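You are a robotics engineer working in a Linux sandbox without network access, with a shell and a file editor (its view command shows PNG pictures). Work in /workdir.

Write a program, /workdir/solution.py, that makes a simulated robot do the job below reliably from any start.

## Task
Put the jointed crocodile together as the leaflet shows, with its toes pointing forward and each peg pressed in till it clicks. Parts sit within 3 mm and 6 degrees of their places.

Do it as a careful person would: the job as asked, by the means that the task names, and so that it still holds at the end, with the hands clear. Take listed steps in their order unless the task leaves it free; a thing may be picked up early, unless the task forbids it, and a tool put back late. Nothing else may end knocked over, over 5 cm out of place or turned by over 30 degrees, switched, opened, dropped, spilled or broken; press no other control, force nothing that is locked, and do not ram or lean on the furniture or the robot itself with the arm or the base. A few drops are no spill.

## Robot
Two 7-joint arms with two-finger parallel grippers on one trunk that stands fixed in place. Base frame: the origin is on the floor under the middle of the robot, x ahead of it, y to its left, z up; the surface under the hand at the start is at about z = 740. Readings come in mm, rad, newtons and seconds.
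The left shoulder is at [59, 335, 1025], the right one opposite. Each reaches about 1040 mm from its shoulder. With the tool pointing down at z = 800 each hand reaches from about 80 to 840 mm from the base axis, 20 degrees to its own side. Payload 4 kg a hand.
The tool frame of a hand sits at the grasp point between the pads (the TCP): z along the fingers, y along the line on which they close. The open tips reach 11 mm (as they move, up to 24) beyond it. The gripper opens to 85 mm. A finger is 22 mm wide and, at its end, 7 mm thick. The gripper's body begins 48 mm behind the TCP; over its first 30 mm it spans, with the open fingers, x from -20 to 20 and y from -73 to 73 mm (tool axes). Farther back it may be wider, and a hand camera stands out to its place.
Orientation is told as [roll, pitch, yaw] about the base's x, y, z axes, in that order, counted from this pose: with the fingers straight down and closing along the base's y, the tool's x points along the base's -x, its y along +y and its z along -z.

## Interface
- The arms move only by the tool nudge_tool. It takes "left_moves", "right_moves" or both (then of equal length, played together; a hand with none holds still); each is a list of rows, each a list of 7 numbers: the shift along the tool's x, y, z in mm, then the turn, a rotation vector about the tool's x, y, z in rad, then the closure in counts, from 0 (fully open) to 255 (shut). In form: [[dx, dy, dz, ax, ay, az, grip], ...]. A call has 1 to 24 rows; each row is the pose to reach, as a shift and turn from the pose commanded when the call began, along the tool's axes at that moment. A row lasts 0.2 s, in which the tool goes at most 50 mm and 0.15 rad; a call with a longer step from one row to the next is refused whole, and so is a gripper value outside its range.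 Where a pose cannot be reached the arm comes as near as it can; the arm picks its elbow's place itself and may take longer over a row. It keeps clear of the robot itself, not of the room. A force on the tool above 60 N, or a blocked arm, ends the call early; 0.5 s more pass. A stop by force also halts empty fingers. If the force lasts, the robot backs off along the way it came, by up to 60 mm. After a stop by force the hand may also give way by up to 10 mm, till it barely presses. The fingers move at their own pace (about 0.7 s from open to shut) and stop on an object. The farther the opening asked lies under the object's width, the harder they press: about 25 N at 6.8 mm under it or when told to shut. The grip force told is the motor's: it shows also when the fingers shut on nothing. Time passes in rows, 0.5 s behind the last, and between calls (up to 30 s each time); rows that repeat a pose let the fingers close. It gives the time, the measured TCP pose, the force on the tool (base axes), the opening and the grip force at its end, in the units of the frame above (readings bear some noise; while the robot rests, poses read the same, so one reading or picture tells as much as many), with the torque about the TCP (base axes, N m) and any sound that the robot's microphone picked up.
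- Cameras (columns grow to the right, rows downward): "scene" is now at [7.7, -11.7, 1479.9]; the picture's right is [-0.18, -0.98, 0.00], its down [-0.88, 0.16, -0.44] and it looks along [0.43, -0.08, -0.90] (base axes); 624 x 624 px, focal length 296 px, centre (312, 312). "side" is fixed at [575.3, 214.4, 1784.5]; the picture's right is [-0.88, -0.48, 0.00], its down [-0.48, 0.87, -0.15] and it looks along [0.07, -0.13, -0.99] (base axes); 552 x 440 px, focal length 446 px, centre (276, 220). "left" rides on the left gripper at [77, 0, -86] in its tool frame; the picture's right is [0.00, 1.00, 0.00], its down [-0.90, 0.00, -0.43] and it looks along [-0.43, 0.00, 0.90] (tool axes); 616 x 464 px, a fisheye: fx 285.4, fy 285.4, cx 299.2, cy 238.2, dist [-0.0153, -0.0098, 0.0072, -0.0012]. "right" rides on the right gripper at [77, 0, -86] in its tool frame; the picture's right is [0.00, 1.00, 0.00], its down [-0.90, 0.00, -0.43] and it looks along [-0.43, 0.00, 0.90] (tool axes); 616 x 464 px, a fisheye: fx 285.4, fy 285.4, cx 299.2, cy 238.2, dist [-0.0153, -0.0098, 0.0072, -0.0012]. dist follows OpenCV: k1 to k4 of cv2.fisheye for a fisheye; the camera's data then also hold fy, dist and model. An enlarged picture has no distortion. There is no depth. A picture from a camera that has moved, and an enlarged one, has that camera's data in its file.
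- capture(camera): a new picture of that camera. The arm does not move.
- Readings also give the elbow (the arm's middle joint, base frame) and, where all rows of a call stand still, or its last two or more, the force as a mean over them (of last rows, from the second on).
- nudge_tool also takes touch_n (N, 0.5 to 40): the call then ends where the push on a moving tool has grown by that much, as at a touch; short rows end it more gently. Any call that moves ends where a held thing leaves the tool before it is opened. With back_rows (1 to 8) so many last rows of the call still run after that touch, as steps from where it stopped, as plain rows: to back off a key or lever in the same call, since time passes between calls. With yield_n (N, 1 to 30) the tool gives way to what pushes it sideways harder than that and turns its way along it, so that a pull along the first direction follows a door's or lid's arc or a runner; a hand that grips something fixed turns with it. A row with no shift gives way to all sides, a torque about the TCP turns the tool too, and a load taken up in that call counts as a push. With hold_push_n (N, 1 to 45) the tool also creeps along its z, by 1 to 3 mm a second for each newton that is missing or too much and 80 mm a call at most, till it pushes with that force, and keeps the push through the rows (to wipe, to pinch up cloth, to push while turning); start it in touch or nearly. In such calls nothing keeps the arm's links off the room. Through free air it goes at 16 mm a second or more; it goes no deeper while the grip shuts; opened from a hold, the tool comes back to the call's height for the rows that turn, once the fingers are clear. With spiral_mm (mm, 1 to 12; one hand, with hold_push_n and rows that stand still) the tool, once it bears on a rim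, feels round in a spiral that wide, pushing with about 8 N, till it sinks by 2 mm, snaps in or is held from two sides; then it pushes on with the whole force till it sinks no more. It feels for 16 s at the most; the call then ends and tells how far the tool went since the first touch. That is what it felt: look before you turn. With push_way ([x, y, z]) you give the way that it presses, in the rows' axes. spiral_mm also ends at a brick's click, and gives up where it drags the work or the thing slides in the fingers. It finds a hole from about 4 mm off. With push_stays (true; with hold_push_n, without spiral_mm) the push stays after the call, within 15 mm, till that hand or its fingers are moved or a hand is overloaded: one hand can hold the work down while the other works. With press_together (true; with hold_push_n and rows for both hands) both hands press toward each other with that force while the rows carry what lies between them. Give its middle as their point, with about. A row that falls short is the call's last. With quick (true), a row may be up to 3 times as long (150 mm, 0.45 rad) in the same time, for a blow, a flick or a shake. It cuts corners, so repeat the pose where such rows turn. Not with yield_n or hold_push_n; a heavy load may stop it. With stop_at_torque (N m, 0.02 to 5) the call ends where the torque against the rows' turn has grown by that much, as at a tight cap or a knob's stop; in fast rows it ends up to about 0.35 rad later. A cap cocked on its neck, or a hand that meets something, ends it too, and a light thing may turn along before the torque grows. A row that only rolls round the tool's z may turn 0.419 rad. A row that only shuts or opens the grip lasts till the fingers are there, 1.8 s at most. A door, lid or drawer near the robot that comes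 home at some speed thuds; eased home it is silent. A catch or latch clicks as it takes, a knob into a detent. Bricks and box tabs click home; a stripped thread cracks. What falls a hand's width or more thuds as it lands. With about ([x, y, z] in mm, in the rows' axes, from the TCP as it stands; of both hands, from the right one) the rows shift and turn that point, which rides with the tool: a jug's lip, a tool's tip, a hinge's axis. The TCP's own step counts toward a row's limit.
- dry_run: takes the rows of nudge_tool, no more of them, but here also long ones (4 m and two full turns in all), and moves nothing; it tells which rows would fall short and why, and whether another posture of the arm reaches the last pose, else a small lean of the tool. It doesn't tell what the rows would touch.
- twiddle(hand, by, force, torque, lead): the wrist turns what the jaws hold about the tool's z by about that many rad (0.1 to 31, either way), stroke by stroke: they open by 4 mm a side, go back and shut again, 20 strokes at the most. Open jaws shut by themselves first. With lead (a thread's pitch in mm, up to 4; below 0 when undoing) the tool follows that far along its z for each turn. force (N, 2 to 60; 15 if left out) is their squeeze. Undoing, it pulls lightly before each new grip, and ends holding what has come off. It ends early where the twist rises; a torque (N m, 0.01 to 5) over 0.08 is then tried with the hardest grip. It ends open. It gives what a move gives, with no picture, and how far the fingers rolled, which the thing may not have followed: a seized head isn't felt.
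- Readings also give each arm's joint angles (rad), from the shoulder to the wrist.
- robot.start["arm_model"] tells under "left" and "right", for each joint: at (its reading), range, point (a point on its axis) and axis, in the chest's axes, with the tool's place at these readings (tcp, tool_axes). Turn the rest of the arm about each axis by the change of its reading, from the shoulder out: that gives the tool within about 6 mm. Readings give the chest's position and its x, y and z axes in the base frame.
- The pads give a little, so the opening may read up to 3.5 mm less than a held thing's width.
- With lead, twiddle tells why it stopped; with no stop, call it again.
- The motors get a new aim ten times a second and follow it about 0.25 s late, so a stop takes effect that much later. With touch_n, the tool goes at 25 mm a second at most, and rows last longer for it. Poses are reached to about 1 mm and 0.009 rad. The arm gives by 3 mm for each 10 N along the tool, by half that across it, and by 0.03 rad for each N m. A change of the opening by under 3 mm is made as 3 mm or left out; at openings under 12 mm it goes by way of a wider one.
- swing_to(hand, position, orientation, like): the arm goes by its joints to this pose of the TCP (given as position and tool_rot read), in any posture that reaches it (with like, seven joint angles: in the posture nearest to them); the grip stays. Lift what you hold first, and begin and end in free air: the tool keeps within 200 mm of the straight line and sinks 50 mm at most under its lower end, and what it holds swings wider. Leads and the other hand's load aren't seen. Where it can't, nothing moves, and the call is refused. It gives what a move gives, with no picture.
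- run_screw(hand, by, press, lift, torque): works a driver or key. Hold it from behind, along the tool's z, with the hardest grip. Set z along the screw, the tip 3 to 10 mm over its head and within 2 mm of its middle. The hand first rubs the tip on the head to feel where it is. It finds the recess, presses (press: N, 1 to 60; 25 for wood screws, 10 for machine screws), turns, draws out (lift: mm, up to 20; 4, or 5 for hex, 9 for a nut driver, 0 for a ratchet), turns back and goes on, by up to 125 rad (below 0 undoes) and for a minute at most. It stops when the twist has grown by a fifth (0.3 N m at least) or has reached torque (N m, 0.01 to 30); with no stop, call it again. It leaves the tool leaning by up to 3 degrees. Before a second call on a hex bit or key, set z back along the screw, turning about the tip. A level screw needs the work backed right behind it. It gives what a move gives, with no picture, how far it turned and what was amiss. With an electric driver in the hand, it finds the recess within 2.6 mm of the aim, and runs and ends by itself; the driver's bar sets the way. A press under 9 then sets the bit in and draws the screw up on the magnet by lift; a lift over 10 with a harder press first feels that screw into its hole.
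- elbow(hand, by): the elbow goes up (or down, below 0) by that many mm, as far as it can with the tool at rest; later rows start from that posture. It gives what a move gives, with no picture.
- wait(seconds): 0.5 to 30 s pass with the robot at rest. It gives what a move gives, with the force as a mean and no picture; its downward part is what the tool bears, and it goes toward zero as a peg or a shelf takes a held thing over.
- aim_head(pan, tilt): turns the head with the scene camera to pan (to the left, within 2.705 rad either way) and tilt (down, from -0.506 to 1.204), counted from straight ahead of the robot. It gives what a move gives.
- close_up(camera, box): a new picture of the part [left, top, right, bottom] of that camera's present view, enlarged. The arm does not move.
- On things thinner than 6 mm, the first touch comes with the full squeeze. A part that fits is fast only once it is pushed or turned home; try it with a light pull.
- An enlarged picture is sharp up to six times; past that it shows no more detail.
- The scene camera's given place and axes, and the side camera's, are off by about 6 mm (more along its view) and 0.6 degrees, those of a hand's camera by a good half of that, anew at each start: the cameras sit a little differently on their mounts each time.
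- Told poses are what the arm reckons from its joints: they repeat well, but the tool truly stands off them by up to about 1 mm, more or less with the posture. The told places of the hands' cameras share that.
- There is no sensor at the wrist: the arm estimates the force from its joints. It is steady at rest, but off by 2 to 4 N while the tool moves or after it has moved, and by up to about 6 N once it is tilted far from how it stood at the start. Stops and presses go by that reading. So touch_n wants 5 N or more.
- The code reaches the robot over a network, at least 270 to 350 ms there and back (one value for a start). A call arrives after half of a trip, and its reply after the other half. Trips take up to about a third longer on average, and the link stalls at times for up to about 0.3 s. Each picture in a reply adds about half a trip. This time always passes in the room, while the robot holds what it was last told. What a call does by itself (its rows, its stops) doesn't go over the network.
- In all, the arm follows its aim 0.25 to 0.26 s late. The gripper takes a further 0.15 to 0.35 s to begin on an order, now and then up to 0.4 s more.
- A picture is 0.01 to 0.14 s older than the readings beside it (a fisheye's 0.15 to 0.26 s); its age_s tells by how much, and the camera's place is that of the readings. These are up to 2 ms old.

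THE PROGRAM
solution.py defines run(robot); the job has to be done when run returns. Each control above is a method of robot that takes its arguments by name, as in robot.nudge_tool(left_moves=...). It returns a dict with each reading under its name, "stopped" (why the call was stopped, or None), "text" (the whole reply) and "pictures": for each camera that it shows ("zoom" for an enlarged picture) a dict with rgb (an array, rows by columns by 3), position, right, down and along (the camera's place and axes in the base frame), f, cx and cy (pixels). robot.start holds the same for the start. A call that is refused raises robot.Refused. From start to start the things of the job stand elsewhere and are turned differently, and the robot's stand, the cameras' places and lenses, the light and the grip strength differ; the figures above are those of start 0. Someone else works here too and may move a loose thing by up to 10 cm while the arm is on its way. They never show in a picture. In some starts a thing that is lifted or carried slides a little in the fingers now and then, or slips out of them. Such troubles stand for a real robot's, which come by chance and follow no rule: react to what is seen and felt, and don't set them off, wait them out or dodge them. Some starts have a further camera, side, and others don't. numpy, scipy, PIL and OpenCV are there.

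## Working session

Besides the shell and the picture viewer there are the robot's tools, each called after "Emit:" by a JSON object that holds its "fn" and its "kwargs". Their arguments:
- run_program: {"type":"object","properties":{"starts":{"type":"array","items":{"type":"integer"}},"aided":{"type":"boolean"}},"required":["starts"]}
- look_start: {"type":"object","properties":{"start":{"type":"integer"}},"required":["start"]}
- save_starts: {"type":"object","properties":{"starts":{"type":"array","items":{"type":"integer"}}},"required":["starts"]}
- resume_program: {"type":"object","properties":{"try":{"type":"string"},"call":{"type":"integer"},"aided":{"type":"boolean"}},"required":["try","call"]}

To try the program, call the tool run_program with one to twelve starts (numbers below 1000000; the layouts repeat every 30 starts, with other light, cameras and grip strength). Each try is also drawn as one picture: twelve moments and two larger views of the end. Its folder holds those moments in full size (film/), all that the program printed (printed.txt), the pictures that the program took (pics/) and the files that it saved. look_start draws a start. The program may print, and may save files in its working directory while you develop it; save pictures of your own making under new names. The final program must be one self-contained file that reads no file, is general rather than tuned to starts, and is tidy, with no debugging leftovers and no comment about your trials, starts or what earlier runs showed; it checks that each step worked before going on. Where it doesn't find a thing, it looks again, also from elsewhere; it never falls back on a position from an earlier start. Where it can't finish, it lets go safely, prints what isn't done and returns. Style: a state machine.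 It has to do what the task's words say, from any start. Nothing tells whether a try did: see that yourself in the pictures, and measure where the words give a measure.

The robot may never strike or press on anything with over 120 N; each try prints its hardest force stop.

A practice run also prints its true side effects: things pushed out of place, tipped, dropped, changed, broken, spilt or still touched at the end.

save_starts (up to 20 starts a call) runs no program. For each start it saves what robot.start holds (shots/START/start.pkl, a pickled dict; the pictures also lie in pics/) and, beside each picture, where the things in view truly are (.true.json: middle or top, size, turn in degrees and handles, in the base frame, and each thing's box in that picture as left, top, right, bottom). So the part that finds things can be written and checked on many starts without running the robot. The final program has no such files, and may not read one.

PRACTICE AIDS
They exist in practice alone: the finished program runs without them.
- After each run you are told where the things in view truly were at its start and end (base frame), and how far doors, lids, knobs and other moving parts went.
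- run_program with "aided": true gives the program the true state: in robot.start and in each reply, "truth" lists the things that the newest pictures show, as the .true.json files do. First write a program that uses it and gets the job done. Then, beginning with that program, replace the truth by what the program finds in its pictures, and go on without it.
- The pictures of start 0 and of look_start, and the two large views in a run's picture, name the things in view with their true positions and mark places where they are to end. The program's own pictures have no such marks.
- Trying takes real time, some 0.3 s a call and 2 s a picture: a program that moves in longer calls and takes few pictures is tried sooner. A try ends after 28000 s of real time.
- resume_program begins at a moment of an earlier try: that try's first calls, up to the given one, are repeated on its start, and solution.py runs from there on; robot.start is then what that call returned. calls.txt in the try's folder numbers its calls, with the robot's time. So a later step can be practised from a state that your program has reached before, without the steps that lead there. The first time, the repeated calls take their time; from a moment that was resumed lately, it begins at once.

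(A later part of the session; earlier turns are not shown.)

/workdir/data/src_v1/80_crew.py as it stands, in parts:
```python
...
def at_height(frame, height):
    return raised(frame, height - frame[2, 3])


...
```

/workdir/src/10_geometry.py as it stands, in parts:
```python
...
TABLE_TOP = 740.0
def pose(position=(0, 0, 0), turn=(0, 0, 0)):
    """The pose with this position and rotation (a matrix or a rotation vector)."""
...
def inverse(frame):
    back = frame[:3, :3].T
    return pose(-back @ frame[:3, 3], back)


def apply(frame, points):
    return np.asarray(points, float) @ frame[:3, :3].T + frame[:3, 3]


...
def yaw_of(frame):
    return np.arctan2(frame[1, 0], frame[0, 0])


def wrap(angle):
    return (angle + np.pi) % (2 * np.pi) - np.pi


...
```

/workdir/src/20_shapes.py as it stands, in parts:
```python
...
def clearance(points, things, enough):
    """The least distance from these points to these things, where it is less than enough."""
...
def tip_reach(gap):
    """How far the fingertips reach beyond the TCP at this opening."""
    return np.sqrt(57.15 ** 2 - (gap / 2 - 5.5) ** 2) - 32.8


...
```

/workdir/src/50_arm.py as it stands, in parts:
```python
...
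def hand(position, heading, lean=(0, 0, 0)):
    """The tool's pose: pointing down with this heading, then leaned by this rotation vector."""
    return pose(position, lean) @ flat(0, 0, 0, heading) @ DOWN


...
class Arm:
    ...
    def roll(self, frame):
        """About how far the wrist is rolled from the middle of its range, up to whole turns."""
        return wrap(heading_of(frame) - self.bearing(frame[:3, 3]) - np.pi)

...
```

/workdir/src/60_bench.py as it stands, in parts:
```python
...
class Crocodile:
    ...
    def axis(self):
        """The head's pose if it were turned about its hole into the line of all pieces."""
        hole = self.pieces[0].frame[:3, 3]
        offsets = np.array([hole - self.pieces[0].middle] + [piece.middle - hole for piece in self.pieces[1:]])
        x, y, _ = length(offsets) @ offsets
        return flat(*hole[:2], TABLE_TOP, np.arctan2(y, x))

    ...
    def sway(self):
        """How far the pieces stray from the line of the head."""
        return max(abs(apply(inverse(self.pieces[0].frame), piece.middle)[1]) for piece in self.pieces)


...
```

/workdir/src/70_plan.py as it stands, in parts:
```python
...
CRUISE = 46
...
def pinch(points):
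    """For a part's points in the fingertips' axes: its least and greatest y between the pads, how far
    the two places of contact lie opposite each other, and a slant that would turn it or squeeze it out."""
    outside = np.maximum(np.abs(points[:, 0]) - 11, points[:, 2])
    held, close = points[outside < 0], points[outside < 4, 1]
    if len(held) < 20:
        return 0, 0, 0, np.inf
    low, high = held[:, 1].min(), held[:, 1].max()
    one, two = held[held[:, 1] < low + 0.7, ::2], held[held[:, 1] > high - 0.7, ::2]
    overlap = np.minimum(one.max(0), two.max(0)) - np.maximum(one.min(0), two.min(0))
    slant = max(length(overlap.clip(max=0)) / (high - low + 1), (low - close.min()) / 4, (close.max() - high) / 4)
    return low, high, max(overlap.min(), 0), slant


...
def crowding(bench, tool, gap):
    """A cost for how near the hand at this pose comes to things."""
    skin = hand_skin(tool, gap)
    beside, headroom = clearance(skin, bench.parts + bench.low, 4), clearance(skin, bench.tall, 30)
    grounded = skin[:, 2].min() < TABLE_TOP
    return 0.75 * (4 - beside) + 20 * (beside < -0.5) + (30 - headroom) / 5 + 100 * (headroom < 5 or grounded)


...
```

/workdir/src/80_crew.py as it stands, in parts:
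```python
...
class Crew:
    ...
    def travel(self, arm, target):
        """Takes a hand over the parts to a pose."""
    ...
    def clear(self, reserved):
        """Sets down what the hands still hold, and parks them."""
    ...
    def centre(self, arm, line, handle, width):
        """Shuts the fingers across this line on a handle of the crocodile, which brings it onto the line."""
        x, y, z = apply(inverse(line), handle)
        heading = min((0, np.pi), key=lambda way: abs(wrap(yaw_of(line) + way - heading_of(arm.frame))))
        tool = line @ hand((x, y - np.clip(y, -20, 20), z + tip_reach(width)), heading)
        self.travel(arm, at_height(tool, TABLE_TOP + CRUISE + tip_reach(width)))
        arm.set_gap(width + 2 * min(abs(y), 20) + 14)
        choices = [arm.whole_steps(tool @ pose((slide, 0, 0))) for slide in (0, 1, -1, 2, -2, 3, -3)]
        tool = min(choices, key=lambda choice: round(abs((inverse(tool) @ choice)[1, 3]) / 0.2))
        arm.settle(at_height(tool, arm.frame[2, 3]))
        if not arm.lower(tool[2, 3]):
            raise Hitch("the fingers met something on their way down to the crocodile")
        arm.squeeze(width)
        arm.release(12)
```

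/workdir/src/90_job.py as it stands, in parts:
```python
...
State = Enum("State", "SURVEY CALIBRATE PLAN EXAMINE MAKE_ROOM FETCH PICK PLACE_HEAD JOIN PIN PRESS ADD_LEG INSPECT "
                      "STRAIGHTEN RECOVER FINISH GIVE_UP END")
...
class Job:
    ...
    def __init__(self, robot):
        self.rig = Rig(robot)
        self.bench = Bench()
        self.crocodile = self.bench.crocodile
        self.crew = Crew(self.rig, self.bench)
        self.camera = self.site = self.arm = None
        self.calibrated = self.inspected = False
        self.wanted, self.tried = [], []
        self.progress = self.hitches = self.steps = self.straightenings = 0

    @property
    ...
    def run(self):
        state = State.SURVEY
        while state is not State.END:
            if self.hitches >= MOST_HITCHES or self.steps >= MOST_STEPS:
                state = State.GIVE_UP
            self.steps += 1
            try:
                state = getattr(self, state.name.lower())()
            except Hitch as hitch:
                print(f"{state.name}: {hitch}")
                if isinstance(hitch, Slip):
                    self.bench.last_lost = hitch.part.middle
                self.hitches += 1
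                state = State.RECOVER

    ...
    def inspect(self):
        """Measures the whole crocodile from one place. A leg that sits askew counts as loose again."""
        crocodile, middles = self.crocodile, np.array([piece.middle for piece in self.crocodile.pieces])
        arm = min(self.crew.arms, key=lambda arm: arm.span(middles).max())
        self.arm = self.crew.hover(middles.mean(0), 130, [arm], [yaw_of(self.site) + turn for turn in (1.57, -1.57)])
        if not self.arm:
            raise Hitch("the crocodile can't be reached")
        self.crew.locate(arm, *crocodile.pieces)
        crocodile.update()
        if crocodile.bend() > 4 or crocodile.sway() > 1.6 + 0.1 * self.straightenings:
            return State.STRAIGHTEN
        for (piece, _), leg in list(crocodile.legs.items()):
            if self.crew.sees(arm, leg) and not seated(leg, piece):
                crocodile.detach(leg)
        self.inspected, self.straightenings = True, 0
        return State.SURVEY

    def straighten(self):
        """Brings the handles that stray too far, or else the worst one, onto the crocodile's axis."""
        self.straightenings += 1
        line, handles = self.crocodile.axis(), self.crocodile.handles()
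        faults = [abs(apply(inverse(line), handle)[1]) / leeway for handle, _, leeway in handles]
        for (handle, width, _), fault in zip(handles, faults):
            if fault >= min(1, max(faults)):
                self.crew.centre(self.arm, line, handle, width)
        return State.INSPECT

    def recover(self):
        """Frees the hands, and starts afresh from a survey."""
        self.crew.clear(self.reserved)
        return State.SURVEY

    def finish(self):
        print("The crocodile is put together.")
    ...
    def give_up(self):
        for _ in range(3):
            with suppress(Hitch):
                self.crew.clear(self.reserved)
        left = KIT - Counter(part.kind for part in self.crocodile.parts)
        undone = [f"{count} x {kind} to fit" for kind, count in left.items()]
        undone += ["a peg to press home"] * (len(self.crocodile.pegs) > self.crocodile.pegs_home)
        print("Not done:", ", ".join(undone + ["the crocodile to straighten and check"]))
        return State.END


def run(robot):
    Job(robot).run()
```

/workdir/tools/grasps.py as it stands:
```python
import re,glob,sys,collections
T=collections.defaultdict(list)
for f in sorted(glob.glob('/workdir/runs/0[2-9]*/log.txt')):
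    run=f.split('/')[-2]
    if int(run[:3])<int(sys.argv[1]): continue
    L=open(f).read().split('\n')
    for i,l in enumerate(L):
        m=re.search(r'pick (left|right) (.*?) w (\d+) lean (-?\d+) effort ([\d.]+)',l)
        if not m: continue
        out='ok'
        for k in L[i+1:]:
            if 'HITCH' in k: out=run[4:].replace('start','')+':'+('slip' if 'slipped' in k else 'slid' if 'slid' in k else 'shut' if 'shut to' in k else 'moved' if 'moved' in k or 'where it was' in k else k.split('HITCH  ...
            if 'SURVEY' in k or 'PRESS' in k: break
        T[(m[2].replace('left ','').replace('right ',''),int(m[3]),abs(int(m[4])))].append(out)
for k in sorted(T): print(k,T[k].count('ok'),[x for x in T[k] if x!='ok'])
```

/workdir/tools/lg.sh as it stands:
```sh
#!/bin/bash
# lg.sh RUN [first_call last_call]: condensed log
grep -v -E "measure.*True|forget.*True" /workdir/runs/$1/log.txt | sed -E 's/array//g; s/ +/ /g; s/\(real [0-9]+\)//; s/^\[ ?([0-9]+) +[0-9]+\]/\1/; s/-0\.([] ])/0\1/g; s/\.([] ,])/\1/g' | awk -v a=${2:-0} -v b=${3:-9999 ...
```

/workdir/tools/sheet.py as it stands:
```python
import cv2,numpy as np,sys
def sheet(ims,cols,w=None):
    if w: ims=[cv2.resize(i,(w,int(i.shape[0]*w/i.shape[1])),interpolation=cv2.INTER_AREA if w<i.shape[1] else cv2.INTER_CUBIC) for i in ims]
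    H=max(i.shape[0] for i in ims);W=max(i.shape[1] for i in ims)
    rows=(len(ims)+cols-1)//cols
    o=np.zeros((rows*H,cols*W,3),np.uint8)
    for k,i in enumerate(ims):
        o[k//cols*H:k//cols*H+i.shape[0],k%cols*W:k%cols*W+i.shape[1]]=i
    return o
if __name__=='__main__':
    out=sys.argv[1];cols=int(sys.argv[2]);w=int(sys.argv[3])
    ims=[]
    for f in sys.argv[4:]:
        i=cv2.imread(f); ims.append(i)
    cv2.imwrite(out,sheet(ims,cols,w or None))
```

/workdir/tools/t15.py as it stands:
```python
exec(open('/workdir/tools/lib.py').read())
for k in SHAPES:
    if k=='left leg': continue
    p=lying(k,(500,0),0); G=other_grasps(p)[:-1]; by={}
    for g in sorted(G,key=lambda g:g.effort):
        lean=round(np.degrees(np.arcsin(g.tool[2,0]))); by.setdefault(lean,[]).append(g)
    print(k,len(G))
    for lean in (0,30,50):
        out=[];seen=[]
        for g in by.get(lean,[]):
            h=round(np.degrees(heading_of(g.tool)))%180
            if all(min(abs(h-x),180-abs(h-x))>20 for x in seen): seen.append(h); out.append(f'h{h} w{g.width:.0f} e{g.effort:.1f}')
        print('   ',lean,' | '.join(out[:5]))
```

```bash
cd /workdir; python3 - <<'E'
p='src/90_job.py'; s=open(p).read()
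old=s[s.index('    def straighten(self):'):s.index('    def recover(self):')]
new='''    def straighten(self):
        """Brings the handles that stray too far, or else the worst one, onto the crocodile's axis.
        Where the last round left one beside the axis, the fingers aim off by most of that."""
        self.straightenings += 1
        line = self.crocodile.axis()
        handles, widths, leeways = zip(*self.crocodile.handles())
        strays = apply(inverse(line), handles)[:, 1]
        for index in self.centred:
            self.trims[index] = np.clip(self.trims[index] - 0.6 * strays[index], -3, 3)
        faults = np.abs(strays) / leeways
        self.centred = np.flatnonzero(faults >= min(1, faults.max()))
        for index in self.centred:
            self.crew.centre(self.arm, line @ pose((0, self.trims[index], 0)), handles[index], widths[index])
        return State.INSPECT

'''
s=s.replace(old,new)
s=s.replace('''        self.wanted, self.tried = [], []
''','''        self.wanted, self.tried = [], []
        self.centred, self.trims = [], Counter()
''')
s=s.replace('crocodile.sway() > 1.6 + 0.1 * self.straightenings:','crocodile.sway() > min(1.6 + 0.1 * self.straightenings, 2.8):')
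s=s.replace('self.inspected, self.straightenings = True, 0','self.inspected, self.straightenings, self.centred = True, 0, []')
s=s.replace('''        self.crew.clear(self.reserved)
        return State.SURVEY''','''        self.centred = []
        self.crew.clear(self.reserved)
        return State.SURVEY''')
s=s.replace('''            except Hitch as hitch:
                print(''','''            except (Hitch, ValueError, cv2.error) as hitch:
                print(''')
s=s.replace("with suppress(Hitch):\n                self.crew.clear","with suppress(Hitch, ValueError, cv2.error):\n                self.crew.clear")
open(p,'w').write(s)
p='src/80_crew.py'; s=open(p).read()
old=s[s.index('        heading = min((0, np.pi), key=lambda way: abs(wrap(yaw_of(line)'):s.index('        self.travel(arm, at_height(tool, TABLE_TOP + CRUISE + tip_reach(width)))')]
new='''        spot = (x, y - np.clip(y, -20, 20), z + tip_reach(width))
        tool = min((line @ hand(spot, heading) for heading in (0, np.pi)), key=lambda way: abs(arm.roll(way)))
'''
s=s.replace(old,new)
open(p,'w').write(s)
E
tools/build.sh tools/dev.py tools/log.py
```

```text
2205 solution.py
```

Emit:
{"fn": "run_program", "kwargs": {"starts": [15,16,17,20,21,22,24,26,28,29]}}

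```text
start 15: the program ran to its end; ended at 1165 s after 623 calls; force stops 0; side effects: none; picture: runs/028_start15/film.png
truly, at the start (base frame, mm): crocodile head middle [714.0, -120.0, 752.0], turned -42.0 degrees; chest piece middle [502.0, -47.0, 752.0], turned 135.0 degrees; hip piece middle [532.0, -175.0, 752.0], turned 38.0 degrees; upper tail piece middle [859.0, -114.0, 752.0], turned -152.0 degrees; tail tip middle [327.0, -197.0, 752.0], turned -46.0 degrees; right leg middle [726.0, -21.0, 750.0], turned -176.0 degrees; left leg middle [619.0, -223.0, 750.0], turned -21.0 degrees; right leg middle [754.0, 102.0, 750.0], turned 37.0 degrees; left leg middle [718.0, -279.0, 750.0], turned -14.0 degrees; hinge peg middle [393.0, -171.0, 746.0], turned -6.0 degrees; hinge peg middle [443.0, -152.0, 746.0], turned 85.0 degrees; hinge peg middle [551.0, -265.0, 746.0], turned 4.0 degrees; hinge peg middle [607.0, -367.0, 746.0], turned -109.0 degrees
truly, at the end (base frame, mm): crocodile head middle [599.0, 32.0, 752.0], turned -128.0 degrees; chest piece middle [555.0, -23.0, 752.0], turned -129.0 degrees; hip piece middle [521.0, -66.0, 752.0], turned -129.0 degrees; upper tail piece middle [488.0, -107.0, 752.0], turned -129.0 degrees; tail tip middle [447.0, -159.0, 752.0], turned -128.0 degrees; right leg middle [559.0, -92.0, 750.0], turned -130.0 degrees; left leg middle [520.0, 6.0, 750.0], turned -128.0 degrees; right leg middle [591.0, -50.0, 750.0], turned -127.0 degrees; left leg middle [488.0, -34.0, 750.0], turned -130.0 degrees; hinge peg middle [573.0, -1.0, 760.0], turned -131.0 degrees; hinge peg middle [538.0, -45.0, 760.0], turned -124.0 degrees; hinge peg middle [503.0, -88.0, 760.0], turned -133.0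 degrees; hinge peg middle [472.0, -127.0, 760.0], turned -136.0 degrees
The crocodile is put together.

start 16: the program ran to its end; ended at 1303 s after 693 calls; force stops 0; side effects: none; picture: runs/028_start16/film.png
truly, at the start (base frame, mm): crocodile head middle [633.0, 222.0, 752.0], turned -36.0 degrees; chest piece middle [672.0, 24.0, 752.0], turned -121.0 degrees; hip piece middle [574.0, 79.0, 752.0], turned -74.0 degrees; upper tail piece middle [502.0, -170.0, 752.0], turned -32.0 degrees; tail tip middle [310.0, -77.0, 752.0], turned -175.0 degrees; right leg middle [735.0, -45.0, 750.0], turned 159.0 degrees; left leg middle [493.0, -10.0, 750.0], turned -69.0 degrees; right leg middle [630.0, -91.0, 750.0], turned 160.0 degrees; left leg middle [823.0, 133.0, 750.0], turned -76.0 degrees; hinge peg middle [498.0, -256.0, 746.0], turned 119.0 degrees; hinge peg middle [442.0, -57.0, 746.0], turned 123.0 degrees; hinge peg middle [685.0, -191.0, 746.0], turned 110.0 degrees; hinge peg middle [372.0, -164.0, 746.0], turned -173.0 degrees
truly, at the end (base frame, mm): crocodile head middle [475.0, -150.0, 752.0], turned 68.0 degrees; chest piece middle [502.0, -85.0, 752.0], turned 67.0 degrees; hip piece middle [524.0, -34.0, 752.0], turned 66.0 degrees; upper tail piece middle [546.0, 14.0, 752.0], turned 67.0 degrees; tail tip middle [570.0, 75.0, 752.0], turned 68.0 degrees; right leg middle [481.0, -20.0, 750.0], turned 67.0 degrees; left leg middle [544.0, -104.0, 750.0], turned 67.0 degrees; right leg middle [461.0, -68.0, 750.0], turned 68.0 degrees; left leg middle [564.0, -57.0, 750.0], turned 67.0 degrees; hinge peg middle [513.0, -60.0, 760.0], turned -118.0 degrees; hinge peg middle [492.0, -111.0, 760.0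], turned -112.0 degrees; hinge peg middle [555.0, 37.0, 760.0], turned -138.0 degrees; hinge peg middle [536.0, -9.0, 760.0], turned -70.0 degrees
PICK: the fingers met something on their way down to the peg
PICK: the right hand shut to 0 mm, not to 6
The crocodile is put together.

start 17: the program ran to its end; ended at 1370 s after 755 calls; force stops 0; side effects: none; picture: runs/028_start17/film.png
truly, at the start (base frame, mm): crocodile head middle [727.0, -38.0, 752.0], turned -94.0 degrees; chest piece middle [402.0, -97.0, 752.0], turned 21.0 degrees; hip piece middle [683.0, 85.0, 752.0], turned 72.0 degrees; upper tail piece middle [715.0, 238.0, 752.0], turned 56.0 degrees; tail tip middle [659.0, -147.0, 752.0], turned -74.0 degrees; right leg middle [804.0, 122.0, 750.0], turned 37.0 degrees; left leg middle [476.0, -22.0, 750.0], turned -97.0 degrees; right leg middle [830.0, -86.0, 750.0], turned -44.0 degrees; left leg middle [580.0, 22.0, 750.0], turned -81.0 degrees; hinge peg middle [346.0, -166.0, 746.0], turned -103.0 degrees; hinge peg middle [588.0, -328.0, 746.0], turned -72.0 degrees; hinge peg middle [685.0, -250.0, 746.0], turned 8.0 degrees; hinge peg middle [651.0, -318.0, 746.0], turned -172.0 degrees
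truly, at the end (base frame, mm): crocodile head middle [627.0, 0.0, 752.0], turned -158.0 degrees; chest piece middle [562.0, -26.0, 752.0], turned -158.0 degrees; hip piece middle [510.0, -47.0, 752.0], turned -158.0 degrees; upper tail piece middle [461.0, -67.0, 752.0], turned -157.0 degrees; tail tip middle [400.0, -92.0, 752.0], turned -159.0 degrees; right leg middle [579.0, -68.0, 750.0], turned -158.0 degrees; left leg middle [544.0, 15.0, 750.0], turned -156.0 degrees; right leg middle [530.0, -88.0, 750.0], turned -160.0 degrees; left leg middle [497.0, -4.0, 750.0], turned -157.0 degrees; hinge peg middle [587.0, -16.0, 760.0], turned -161.0 degrees; hinge peg middle [536.0, -37.0, 760.0], turned -163.0 degrees; hinge peg middle [484.0, -58.0, 760.0], turned -127.0 degrees; hinge peg middle [438.0, -77.0, 760.0], turned 140.0 degrees
PICK: the head isn't where it was
FETCH: the right hand shut to 0 mm, not to 13
The crocodile is put together.

start 20: the program ran to its end; ended at 1284 s after 678 calls; force stops 0; side effects: none; picture: runs/028_start20/film.png
truly, at the start (base frame, mm): crocodile head middle [679.0, 135.0, 752.0], turned 129.0 degrees; chest piece middle [644.0, 21.0, 752.0], turned 68.0 degrees; hip piece middle [627.0, 280.0, 752.0], turned 168.0 degrees; upper tail piece middle [779.0, 298.0, 752.0], turned -160.0 degrees; tail tip middle [594.0, -121.0, 752.0], turned -33.0 degrees; right leg middle [869.0, 151.0, 750.0], turned -54.0 degrees; left leg middle [552.0, 168.0, 750.0], turned 150.0 degrees; right leg middle [448.0, 118.0, 750.0], turned 138.0 degrees; left leg middle [779.0, 86.0, 750.0], turned 139.0 degrees; hinge peg middle [530.0, -16.0, 746.0], turned -168.0 degrees; hinge peg middle [588.0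, 115.0, 746.0], turned 79.0 degrees; hinge peg middle [387.0, 78.0, 746.0], turned -87.0 degrees; hinge peg middle [678.0, -68.0, 746.0], turned 88.0 degrees; jointed crocodile leaflet middle [833.0, -161.0, 873.0], turned -128.0 degrees
truly, at the end (base frame, mm): crocodile head middle [475.0, 151.0, 752.0], turned -68.0 degrees; chest piece middle [502.0, 86.0, 752.0], turned -67.0 degrees; hip piece middle [524.0, 34.0, 752.0], turned -67.0 degrees; upper tail piece middle [545.0, -14.0, 752.0], turned -67.0 degrees; tail tip middle [570.0, -75.0, 752.0], turned -67.0 degrees; right leg middle [565.0, 56.0, 750.0], turned -69.0 degrees; left leg middle [461.0, 69.0, 750.0], turned -68.0 degrees; right leg middle [544.0, 105.0, 750.0], turned -67.0 degrees; left leg middle [480.0, 21.0, 750.0], turned -67.0 degrees; hinge peg middle [492.0, 112.0, 760.0], turned -59.0 degrees; hinge peg middle [513.0, 61.0, 760.0], turned 118.0 degrees; hinge peg middle [535.0, 9.0, 760.0], turned 122.0 degrees; hinge peg middle [554.0, -37.0, 760.0], turned -57.0 degrees
MAKE_ROOM: the right leg isn't where it was
FETCH: the left hand shut to 28 mm, not to 40
The crocodile is put together.

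start 21: the program ran to its end; ended at 1294 s after 700 calls; force stops 0; side effects: none; picture: runs/028_start21/film.png
truly, at the start (base frame, mm): crocodile head middle [690.0, 113.0, 752.0], turned 26.0 degrees; chest piece middle [580.0, -2.0, 752.0], turned -129.0 degrees; hip piece middle [567.0, -133.0, 752.0], turned -27.0 degrees; upper tail piece middle [660.0, 344.0, 752.0], turned 91.0 degrees; tail tip middle [263.0, -27.0, 752.0], turned 29.0 degrees; right leg middle [793.0, 164.0, 750.0], turned -42.0 degrees; left leg middle [529.0, 107.0, 750.0], turned -149.0 degrees; right leg middle [554.0, 199.0, 750.0], turned -174.0 degrees; left leg middle [473.0, -68.0, 750.0], turned -11.0 degrees; hinge peg middle [624.0, -78.0, 746.0], turned 64.0 degrees; hinge peg middle [535.0, -270.0, 746.0], turned -2.0 degrees; hinge peg middle [496.0, -173.0, 746.0], turned 72.0 degrees; hinge peg middle [457.0, 29.0, 746.0], turned 91.0 degrees
truly, at the end (base frame, mm): crocodile head middle [371.0, -37.0, 752.0], turned 7.0 degrees; chest piece middle [440.0, -29.0, 752.0], turned 7.0 degrees; hip piece middle [496.0, -23.0, 752.0], turned 8.0 degrees; upper tail piece middle [548.0, -16.0, 752.0], turned 7.0 degrees; tail tip middle [614.0, -8.0, 752.0], turned 7.0 degrees; right leg middle [486.0, 22.0, 750.0], turned 6.0 degrees; left leg middle [446.0, -75.0, 750.0], turned 8.0 degrees; right leg middle [435.0, 15.0, 750.0], turned 6.0 degrees; left leg middle [498.0, -68.0, 750.0], turned 8.0 degrees; hinge peg middle [573.0, -13.0, 760.0], turned -173.0 degrees; hinge peg middle [523.0, -19.0, 760.0], turned -168.0 degrees; hinge peg middle [413.0, -32.0, 760.0], turned -151.0 degrees; hinge peg middle [468.0, -26.0, 760.0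], turned 176.0 degrees
JOIN: the upper tail has slipped out of the fingers
The crocodile is put together.

start 22: the program ran to its end; ended at 1277 s after 700 calls; force stops 0; side effects: none; picture: runs/028_start22/film.png
truly, at the start (base frame, mm): crocodile head middle [493.0, -128.0, 752.0], turned -108.0 degrees; chest piece middle [594.0, 33.0, 752.0], turned -3.0 degrees; hip piece middle [768.0, 52.0, 752.0], turned 129.0 degrees; upper tail piece middle [659.0, 159.0, 752.0], turned 20.0 degrees; tail tip middle [623.0, 241.0, 752.0], turned 43.0 degrees; right leg middle [662.0, -177.0, 750.0], turned 85.0 degrees; left leg middle [594.0, -244.0, 750.0], turned 99.0 degrees; right leg middle [874.0, 26.0, 750.0], turned -97.0 degrees; left leg middle [724.0, -31.0, 750.0], turned 90.0 degrees; hinge peg middle [458.0, -37.0, 746.0], turned 155.0 degrees; hinge peg middle [365.0, -135.0, 746.0], turned -61.0 degrees; hinge peg middle [445.0, 40.0, 746.0], turned 150.0 degrees; hinge peg middle [724.0, -140.0, 746.0], turned 153.0 degrees; jointed crocodile leaflet middle [887.0, -283.0, 873.0], turned -150.0 degrees
truly, at the end (base frame, mm): crocodile head middle [536.0, -137.0, 752.0], turned 82.0 degrees; chest piece middle [545.0, -67.0, 752.0], turned 83.0 degrees; hip piece middle [553.0, -12.0, 752.0], turned 82.0 degrees; upper tail piece middle [560.0, 40.0, 752.0], turned 82.0 degrees; tail tip middle [569.0, 106.0, 752.0], turned 83.0 degrees; right leg middle [500.0, -62.0, 750.0], turned 83.0 degrees; left leg middle [590.0, -73.0, 750.0], turned 84.0 degrees; right leg middle [507.0, -10.0, 750.0], turned 81.0 degrees; left leg middle [597.0, -23.0, 750.0], turned 82.0 degrees; hinge peg middle [542.0, -94.0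, 760.0], turned -96.0 degrees; hinge peg middle [557.0, 16.0, 760.0], turned -97.0 degrees; hinge peg middle [549.0, -39.0, 760.0], turned 81.0 degrees; hinge peg middle [564.0, 65.0, 760.0], turned -99.0 degrees
PICK: the left leg isn't where it was
The crocodile is put together.

start 24: the program ran to its end; ended at 1463 s after 775 calls; force stops 0; side effects: none; picture: runs/028_start24/film.png
truly, at the start (base frame, mm): crocodile head middle [716.0, 202.0, 752.0], turned -27.0 degrees; chest piece middle [553.0, 203.0, 752.0], turned -152.0 degrees; hip piece middle [613.0, 60.0, 752.0], turned -87.0 degrees; upper tail piece middle [791.0, 401.0, 752.0], turned -29.0 degrees; tail tip middle [419.0, 111.0, 752.0], turned 59.0 degrees; right leg middle [766.0, -26.0, 750.0], turned 111.0 degrees; left leg middle [662.0, -61.0, 750.0], turned 179.0 degrees; right leg middle [533.0, 14.0, 750.0], turned -125.0 degrees; left leg middle [785.0, 281.0, 750.0], turned -6.0 degrees; hinge peg middle [590.0, -90.0, 746.0], turned 127.0 degrees; hinge peg middle [576.0, -144.0, 746.0], turned -79.0 degrees; hinge peg middle [458.0, -125.0, 746.0], turned 0.0 degrees; hinge peg middle [467.0, -7.0, 746.0], turned 42.0 degrees
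truly, at the end (base frame, mm): crocodile head middle [476.0, 151.0, 752.0], turned -66.0 degrees; chest piece middle [505.0, 86.0, 752.0], turned -66.0 degrees; hip piece middle [528.0, 35.0, 752.0], turned -66.0 degrees; upper tail piece middle [550.0, -13.0, 752.0], turned -65.0 degrees; tail tip middle [577.0, -73.0, 752.0], turned -66.0 degrees; right leg middle [567.0, 58.0, 750.0], turned -66.0 degrees; left leg middle [463.0, 68.0, 750.0], turned -65.0 degrees; right leg middle [547.0, 105.0, 750.0], turned -67.0 degrees; left leg middle [485.0, 20.0, 750.0], turned -63.0 degrees; hinge peg middle [494.0, 112.0, 760.0], turned -71.0 degrees; hinge peg middle [539.0, 10.0, 760.0], turned -38.0 degrees; hinge peg middle [560.0, -35.0, 760.0], turned 123.0 degrees; hinge peg middle [516.0, 61.0, 760.0], turned -62.0 degrees
The crocodile is put together.

start 26: the program ran to its end; ended at 1165 s after 638 calls; force stops 0; side effects: none; picture: runs/028_start26/film.png
truly, at the start (base frame, mm): crocodile head middle [530.0, 202.0, 752.0], turned 73.0 degrees; chest piece middle [448.0, 45.0, 752.0], turned -154.0 degrees; hip piece middle [685.0, 248.0, 752.0], turned 113.0 degrees; upper tail piece middle [627.0, 128.0, 752.0], turned -113.0 degrees; tail tip middle [321.0, 43.0, 752.0], turned 32.0 degrees; right leg middle [575.0, 333.0, 750.0], turned 100.0 degrees; left leg middle [656.0, -76.0, 750.0], turned 108.0 degrees; right leg middle [734.0, 50.0, 750.0], turned -19.0 degrees; left leg middle [834.0, 112.0, 750.0], turned -106.0 degrees; hinge peg middle [494.0, -119.0, 746.0], turned -116.0 degrees; hinge peg middle [552.0, 15.0, 746.0], turned -171.0 degrees; hinge peg middle [644.0, 40.0, 746.0], turned 38.0 degrees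; hinge peg middle [589.0, -173.0, 746.0], turned -94.0 degrees; jointed crocodile leaflet middle [894.0, -189.0, 873.0], turned -122.0 degrees
truly, at the end (base frame, mm): crocodile head middle [548.0, -89.0, 752.0], turned 98.0 degrees; chest piece middle [538.0, -20.0, 752.0], turned 97.0 degrees; hip piece middle [531.0, 36.0, 752.0], turned 98.0 degrees; upper tail piece middle [524.0, 88.0, 752.0], turned 97.0 degrees; tail tip middle [516.0, 154.0, 752.0], turned 97.0 degrees; right leg middle [494.0, -26.0, 750.0], turned 97.0 degrees; left leg middle [584.0, -15.0, 750.0], turned 98.0 degrees; right leg middle [486.0, 26.0, 750.0], turned 97.0 degrees; left leg middle [577.0, 37.0, 750.0], turned 98.0 degrees; hinge peg middle [535.0, 8.0, 760.0], turned 91.0 degrees; hinge peg middle [542.0, -47.0, 760.0], turned 88.0 degrees; hinge peg middle [521.0, 113.0, 760.0], turned 95.0 degrees; hinge peg middle [527.0, 64.0, 760.0], turned -80.0 degrees
The crocodile is put together.

start 28: the program ran to its end; ended at 1461 s after 775 calls; force stops 0; side effects: none; picture: runs/028_start28/film.png
truly, at the start (base frame, mm): crocodile head middle [702.0, 259.0, 752.0], turned 50.0 degrees; chest piece middle [577.0, 180.0, 752.0], turned -141.0 degrees; hip piece middle [634.0, 82.0, 752.0], turned 85.0 degrees; upper tail piece middle [775.0, 113.0, 752.0], turned -77.0 degrees; tail tip middle [546.0, -6.0, 752.0], turned -55.0 degrees; right leg middle [712.0, 23.0, 750.0], turned 95.0 degrees; left leg middle [322.0, -31.0, 750.0], turned -126.0 degrees; right leg middle [491.0, -212.0, 750.0], turned -33.0 degrees; left leg middle [460.0, -33.0, 750.0], turned -80.0 degrees; hinge peg middle [731.0, -183.0, 746.0], turned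 -18.0 degrees; hinge peg middle [613.0, -249.0, 746.0], turned 65.0 degrees; hinge peg middle [244.0, -84.0, 746.0], turned -144.0 degrees; hinge peg middle [351.0, -104.0, 746.0], turned 34.0 degrees
truly, at the end (base frame, mm): crocodile head middle [460.0, -136.0, 752.0], turned 67.0 degrees; chest piece middle [488.0, -71.0, 752.0], turned 66.0 degrees; hip piece middle [510.0, -20.0, 752.0], turned 66.0 degrees; upper tail piece middle [532.0, 28.0, 752.0], turned 65.0 degrees; tail tip middle [559.0, 88.0, 752.0], turned 67.0 degrees; right leg middle [467.0, -6.0, 750.0], turned 66.0 degrees; left leg middle [529.0, -90.0, 750.0], turned 66.0 degrees; right leg middle [447.0, -53.0, 750.0], turned 65.0 degrees; left leg middle [551.0, -42.0, 750.0], turned 69.0 degrees; hinge peg middle [542.0, 50.0, 760.0], turned -145.0 degrees; hinge peg middle [521.0, 5.0, 760.0], turned -126.0 degrees; hinge peg middle [477.0, -97.0, 760.0], turned 70.0 degrees; hinge peg middle [499.0, -46.0, 760.0], turned -67.0 degrees
PIN: the peg has slipped out of the fingers
PIN: the peg has slipped out of the fingers
FETCH: the peg has slipped out of the fingers
PIN: the peg has slipped out of the fingers
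The crocodile is put together.

start 29: the program ran to its end; ended at 1460 s after 761 calls; force stops 0; side effects: none; picture: runs/028_start29/film.png
truly, at the start (base frame, mm): crocodile head middle [688.0, 88.0, 752.0], turned -93.0 degrees; chest piece middle [412.0, 45.0, 752.0], turned -5.0 degrees; hip piece middle [569.0, 227.0, 752.0], turned 38.0 degrees; upper tail piece middle [784.0, 378.0, 752.0], turned 94.0 degrees; tail tip middle [623.0, 16.0, 752.0], turned -40.0 degrees; right leg middle [910.0, 228.0, 750.0], turned 23.0 degrees; left leg middle [616.0, -106.0, 750.0], turned 57.0 degrees; right leg middle [853.0, 171.0, 750.0], turned -62.0 degrees; left leg middle [729.0, -47.0, 750.0], turned -152.0 degrees; hinge peg middle [479.0, 157.0, 746.0], turned -92.0 degrees; hinge peg middle [748.0, 148.0, 746.0], turned -54.0 degrees; hinge peg middle [578.0, 149.0, 746.0], turned 21.0 degrees; hinge peg middle [534.0, 85.0, 746.0], turned 18.0 degrees
truly, at the end (base frame, mm): crocodile head middle [499.0, 163.0, 752.0], turned -54.0 degrees; chest piece middle [540.0, 106.0, 752.0], turned -53.0 degrees; hip piece middle [574.0, 61.0, 752.0], turned -54.0 degrees; upper tail piece middle [605.0, 18.0, 752.0], turned -54.0 degrees; tail tip middle [644.0, -35.0, 752.0], turned -55.0 degrees; right leg middle [609.0, 92.0, 750.0], turned -54.0 degrees; left leg middle [504.0, 79.0, 750.0], turned -52.0 degrees; right leg middle [577.0, 133.0, 750.0], turned -54.0 degrees; left leg middle [536.0, 38.0, 750.0], turned -53.0 degrees; hinge peg middle [524.0, 128.0, 760.0], turned 117.0 degrees; hinge peg middle [620.0, -2.0, 760.0], turned 153.0 degrees; hinge peg middle [557.0, 84.0, 760.0], turned 151.0 degrees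; hinge peg middle [591.0, 39.0, 760.0], turned 97.0 degrees
The crocodile is put together.
```

```bash
cd /workdir
for s in 15 16 17 20 21 22 24 26 28 29; do echo -n "$s: "; grep -E "body" runs/028_start$s/log.txt | sed -E 's/.*sway //' | tr '\n' ' '; grep body runs/028_start$s/log.txt | tail -1 | sed -E 's/.*legs//' | tr -d ' '; done; for s in 16 17; do echo == $s; W=170 tools/lg.sh 028_start$s | grep -B5 -A1 -E "HITCH" | grep -v -E "^[0-9]+ (SURVEY)" ; done; grep -h push runs/02[78]*/log.txt | grep -c clicked=True;  grep -h push runs/02[78]*/log.txt | grep -v clicked=True
```

```text
15: 2.2 0.3 1.3 [[-0.6,-0.5,0.3],[-0.2,-0.4,-1.5],[0.2,-0.3,1.9],[0.2,0.4,-0.4]]bend0.9sway1.3
16: 0.7 1.9 1.7 [[-0.6,0.2,-1.0],[0.2,-0.3,0.7],[0.2,0.2,1.2],[-0.0,-0.1,-0.4]]bend2.4sway1.7
17: 4.1 3.2 2.1 1.0 4.3 0.3 [[0.2,0.0,0.8],[-0.2,-0.1,0.3],[0.2,-0.2,0.6],[-0.1,0.1,-1.2]]bend2.0sway0.3
20: 0.9 1.3 [[-0.3,0.6,0.6],[0.3,-0.1,-1.4],[0.1,0.1,-0.8],[0.0,-0.3,-0.1]]bend0.4sway1.3
21: 0.8 1.7 1.9 0.4 0.4 [[-0.1,-0.2,1.0],[0.2,-0.1,-0.1],[-0.1,0.3,-1.6],[-0.1,-0.4,-0.5]]bend1.6sway0.4
22: 3.5 1.9 1.3 2.1 2.4 2.8 0.3 [[-0.1,0.3,0.3],[-0.1,0.1,0.3],[-0.0,0.2,-1.0],[-0.4,-0.0,-0.5]]bend1.1sway0.3
24: 2.1 1.9 1.9 0.8 0.8 [[-0.1,0.2,-0.5],[-0.1,-0.6,0.8],[-0.4,0.3,-0.2],[0.2,-0.1,1.5]]bend1.8sway0.8
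26: 2.7 2.1 1.0 0.6 [[-0.2,0.2,0.8],[-0.4,-0.1,0.2],[0.6,0.8,0.4],[-0.2,-0.2,-0.2]]bend0.7sway0.6
28: 1.2 1.4 [[-0.0,-0.2,-0.2],[-0.2,0.1,-1.2],[-0.0,0.0,1.4],[-0.3,-0.1,0.2]]bend1.4sway1.4
29: 3.6 1.5 1.7 1.1 [[-0.7,-0.3,-0.3],[-0.0,0.5,-0.3],[0.3,0.1,-0.7],[-0.0,0.6,0.5]]bend1.8sway1.1
== 16
313 PICK 
313 pick right peg w 6 lean -0 effort 0.0 at [ 375.58 -163.38 740 0 0 7.32] stretch 351 crowd 1.7
318 feel right [ 0 0 -26.6] 6N left 19.3
319 feel right [ 0 0 -18.9] 9N left 19.0
319 HITCH the fingers met something on their way down to the peg
319 picture 1
--
331 study ['peg'] at [ 373 -163 750] views 3 -> 0.89 ('peg', ([ 376.09, -163.28, 740 , 0 , 0 , 6.74]), 'upright') [(0.99, 0), (0.57, 63), (0.57, 70), (0.52, 71), (0.62, 5
331 PICK 
331 pick right peg w 6 lean 0 effort 0.0 at [ 376.09 -163.28 740 0 0 6.74] stretch 351 crowd 1.7
337 feel right [ 0 0 -27.4] 6N left 8.0
339 feel right [0 0 -8.4] 9N left 1.9
340 HITCH the right hand shut to 0 mm, not to 6
340 picture 2
== 17
108 pick right head w 46 lean 0 effort 0.0 at [ 543.57 -198.97 739.99 0 0 -97.19] stretch 512 crowd 0.0
111 measure head False s=[0.03, 0.33] d=[0 0 0]
111 picture 1
112 measure head False s=[0.03, 0.19] d=[0 0 0]
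112 picture 2
112 HITCH the head isn't where it was
112 picture 3
--
452 PICK 
452 FETCH 
452 pick right peg w 13 lean -18 effort 3.4 at [ 654.05 -317.12 740 0 0 7.93] stretch 493 crowd 0.4
458 feel right [ 0 0 -27.4] 6N left 0.7
459 HITCH the right hand shut to 0 mm, not to 13
459 picture 4
64
```

```bash
cd /workdir; python3 tools/sheet.py view/a.png 3 520 runs/028_start16/ov00{1,2}.jpg runs/028_start17/ov004.jpg; W=170 tools/lg.sh 028_start16 340 375 | grep -v -E "SURVEY"; W=170 tools/lg.sh 028_start17 459 490 | grep -v SURVEY; sed -n '316,321p;336,341p' runs/028_start16/calls.txt | cut -c1-260
```

```text
340 HITCH the right hand shut to 0 mm, not to 6
340 picture 2
340 RECOVER 
344 EXAMINE 
352 study ['peg'] at [ 374 -167 750] views 3 -> 0.90 ('peg', ([ 377.5 , -167.64, 740 , 0 , 0 , 1.67]), 'upright') [(1.0, 0), (0.57, 67), (0.63, 68), (0.49, 70), (0.73, 15
352 PICK 
352 FETCH 
352 pick right peg w 35 lean 0 effort 2.6 at [ 377.5 -167.64 740 0 0 1.67] stretch 360 crowd 0.0
358 feel right [ 0 0 -26.5] 6N left -0.3
359 squeeze 35 -> 34.6
361 set_down at [ 392.07 -139.89 740.09 -0.23 -0.23 1.96] lean 0
364 feel right [ 0 0 -33.2] 6N left 5.4 load z -0.3
369 swing_to right
370 PICK 
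370 pick right peg w 6 lean 0 effort 0.0 at [ 392.05 -140.57 740 0 0 1.89] stretch 377 crowd 1.1
459 HITCH the right hand shut to 0 mm, not to 13
459 picture 4
459 RECOVER 
464 EXAMINE 
473 study ['peg'] at [ 652 -311 750] views 3 -> 0.90 ('peg', ([ 657.36, -312.05, 740 , 0 , 0 , 9.59]), 'upright') [(1.0, 0), (0.62, 76), (0.58, 32), (0.45, 33), (0.52, 28
473 PICK 
473 FETCH 
473 pick right peg w 13 lean 50 effort 6.0 at [ 657.36 -312.05 740 0 0 9.59] stretch 356 crowd 1.7
479 feel right [ 0 0 -27] 6N left 0.2
480 squeeze 13 -> 12.9
482 set_down at [ 600.02 -235.31 740 0.01 -0.21 9.72] lean 50
486 feel right [ 0 0 -33.1] 6N left 5.8 load z -0.1
316 608.0 s close_up
317 609.4 s nudge_tool
318 612.0 s nudge_tool
319 613.7 s nudge_tool
320 615.1 s nudge_tool
321 616.5 s nudge_tool
336 646.5 s nudge_tool
337 650.5 s nudge_tool
338 652.5 s nudge_tool
339 654.2 s nudge_tool
340 655.7 s nudge_tool
341 657.7 s nudge_tool
```

View /workdir/view/a.png

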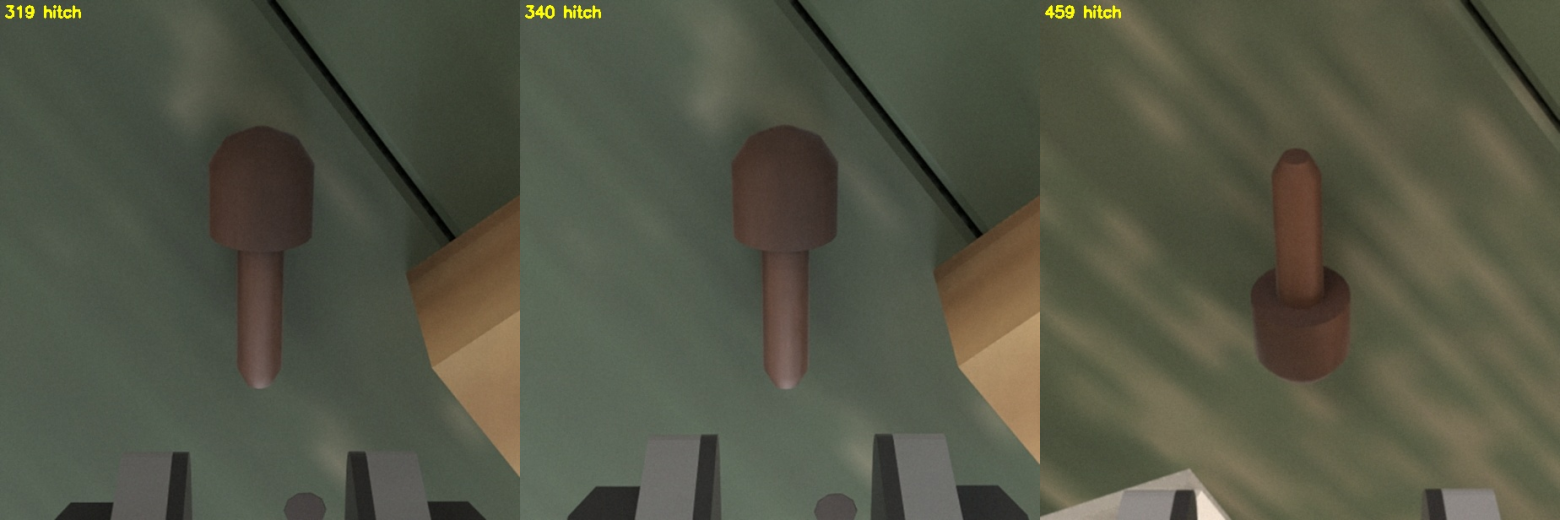

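```bash
cd /workdir; python3 - <<'E'
p='src/70_plan.py'; s=open(p).read()
s=s.replace('''    held, close = points[outside < 0], points[outside < 4, 1]
''','''    held, close = points[outside < -2], points[outside < 2.5, 1]
''')
s=s.replace('''    beside, headroom = clearance(skin, bench.parts + bench.low, 4), clearance(skin, bench.tall, 30)
''','''    beside = min(clearance(skin, bench.parts, 4), clearance(skin, bench.low, 7) - 3)
    headroom = clearance(skin, bench.tall, 30)
''')
open(p,'w').write(s)
E
python3 tools/t15.py | cut -c1-200
```

```text
head 348
    0 h0 w46 e2.8 | h22 w52 e9.3 | h158 w52 e10.8
    30 h0 w46 e4.3 | h142 w53 e6.6 | h30 w53 e9.1
    50 h0 w46 e4.6 | h150 w53 e6.5 | h22 w49 e7.8 | h45 w59 e8.8
chest 1037
    0 h0 w56 e1.4 | h112 w69 e4.7 | h68 w69 e4.7 | h90 w78 e5.4 | h45 w71 e5.6
    30 h0 w56 e3.4 | h90 w78 e4.9 | h120 w71 e6.8 | h60 w71 e6.8 | h142 w69 e8.2
    50 h0 w56 e4.1 | h90 w78 e5.7 | h128 w71 e7.8 | h52 w71 e7.8 | h30 w68 e9.8
hip 984
    0 h68 w70 e4.7 | h112 w70 e4.7 | h0 w56 e5.3 | h45 w73 e5.3 | h135 w73 e5.3
    30 h0 w56 e3.9 | h90 w78 e4.9 | h60 w70 e4.9 | h120 w70 e4.9 | h142 w67 e8.3
    50 h0 w56 e4.9 | h112 w70 e5.5 | h68 w70 e5.5 | h90 w78 e5.7 | h45 w73 e7.9
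upper tail 753
    0 h0 w43 e4.8 | h90 w72 e5.3 | h112 w62 e6.5 | h68 w62 e6.7 | h45 w61 e6.7
    30 h90 w72 e4.8 | h0 w47 e5.8 | h68 w62 e5.8 | h112 w62 e5.8 | h45 w61 e8.3
    50 h90 w72 e5.6 | h0 w47 e5.6 | h68 w62 e7.4 | h112 w62 e7.4 | h135 w61 e9.4
tail tip 269
    0 h0 w34 e5.5 | h22 w36 e12.7 | h158 w36 e12.7
    30 h7 w20 e4.3 | h165 w21 e7.0 | h30 w36 e7.8 | h135 w35 e9.4 | h52 w36 e9.8
    50 h0 w20 e4.5 | h135 w35 e10.4 | h45 w35 e10.4 | h22 w36 e11.6 | h158 w36 e11.6
right leg 759
    0 h68 w39 e2.3 | h135 w32 e3.6 | h15 w59 e5.7 | h172 w61 e8.4 | h38 w50 e9.4
    30 h68 w39 e3.6 | h142 w25 e5.8 | h7 w63 e6.0 | h90 w37 e8.9 | h30 w58 e9.6
    50 h68 w39 e4.5 | h15 w59 e7.2 | h142 w41 e7.7 | h90 w37 e9.2 | h172 w61 e10.3
peg 496
    0 h0 w13 e1.7 | h90 w35 e2.4 | h112 w33 e9.7 | h68 w33 e9.8 | h30 w16 e12.1
    30 h0 w13 e3.9 | h90 w35 e4.5 | h150 w16 e9.4 | h30 w16 e9.4
    50 h0 w13 e4.8 | h90 w35 e5.5 | h38 w16 e7.0 | h142 w16 e7.0
```

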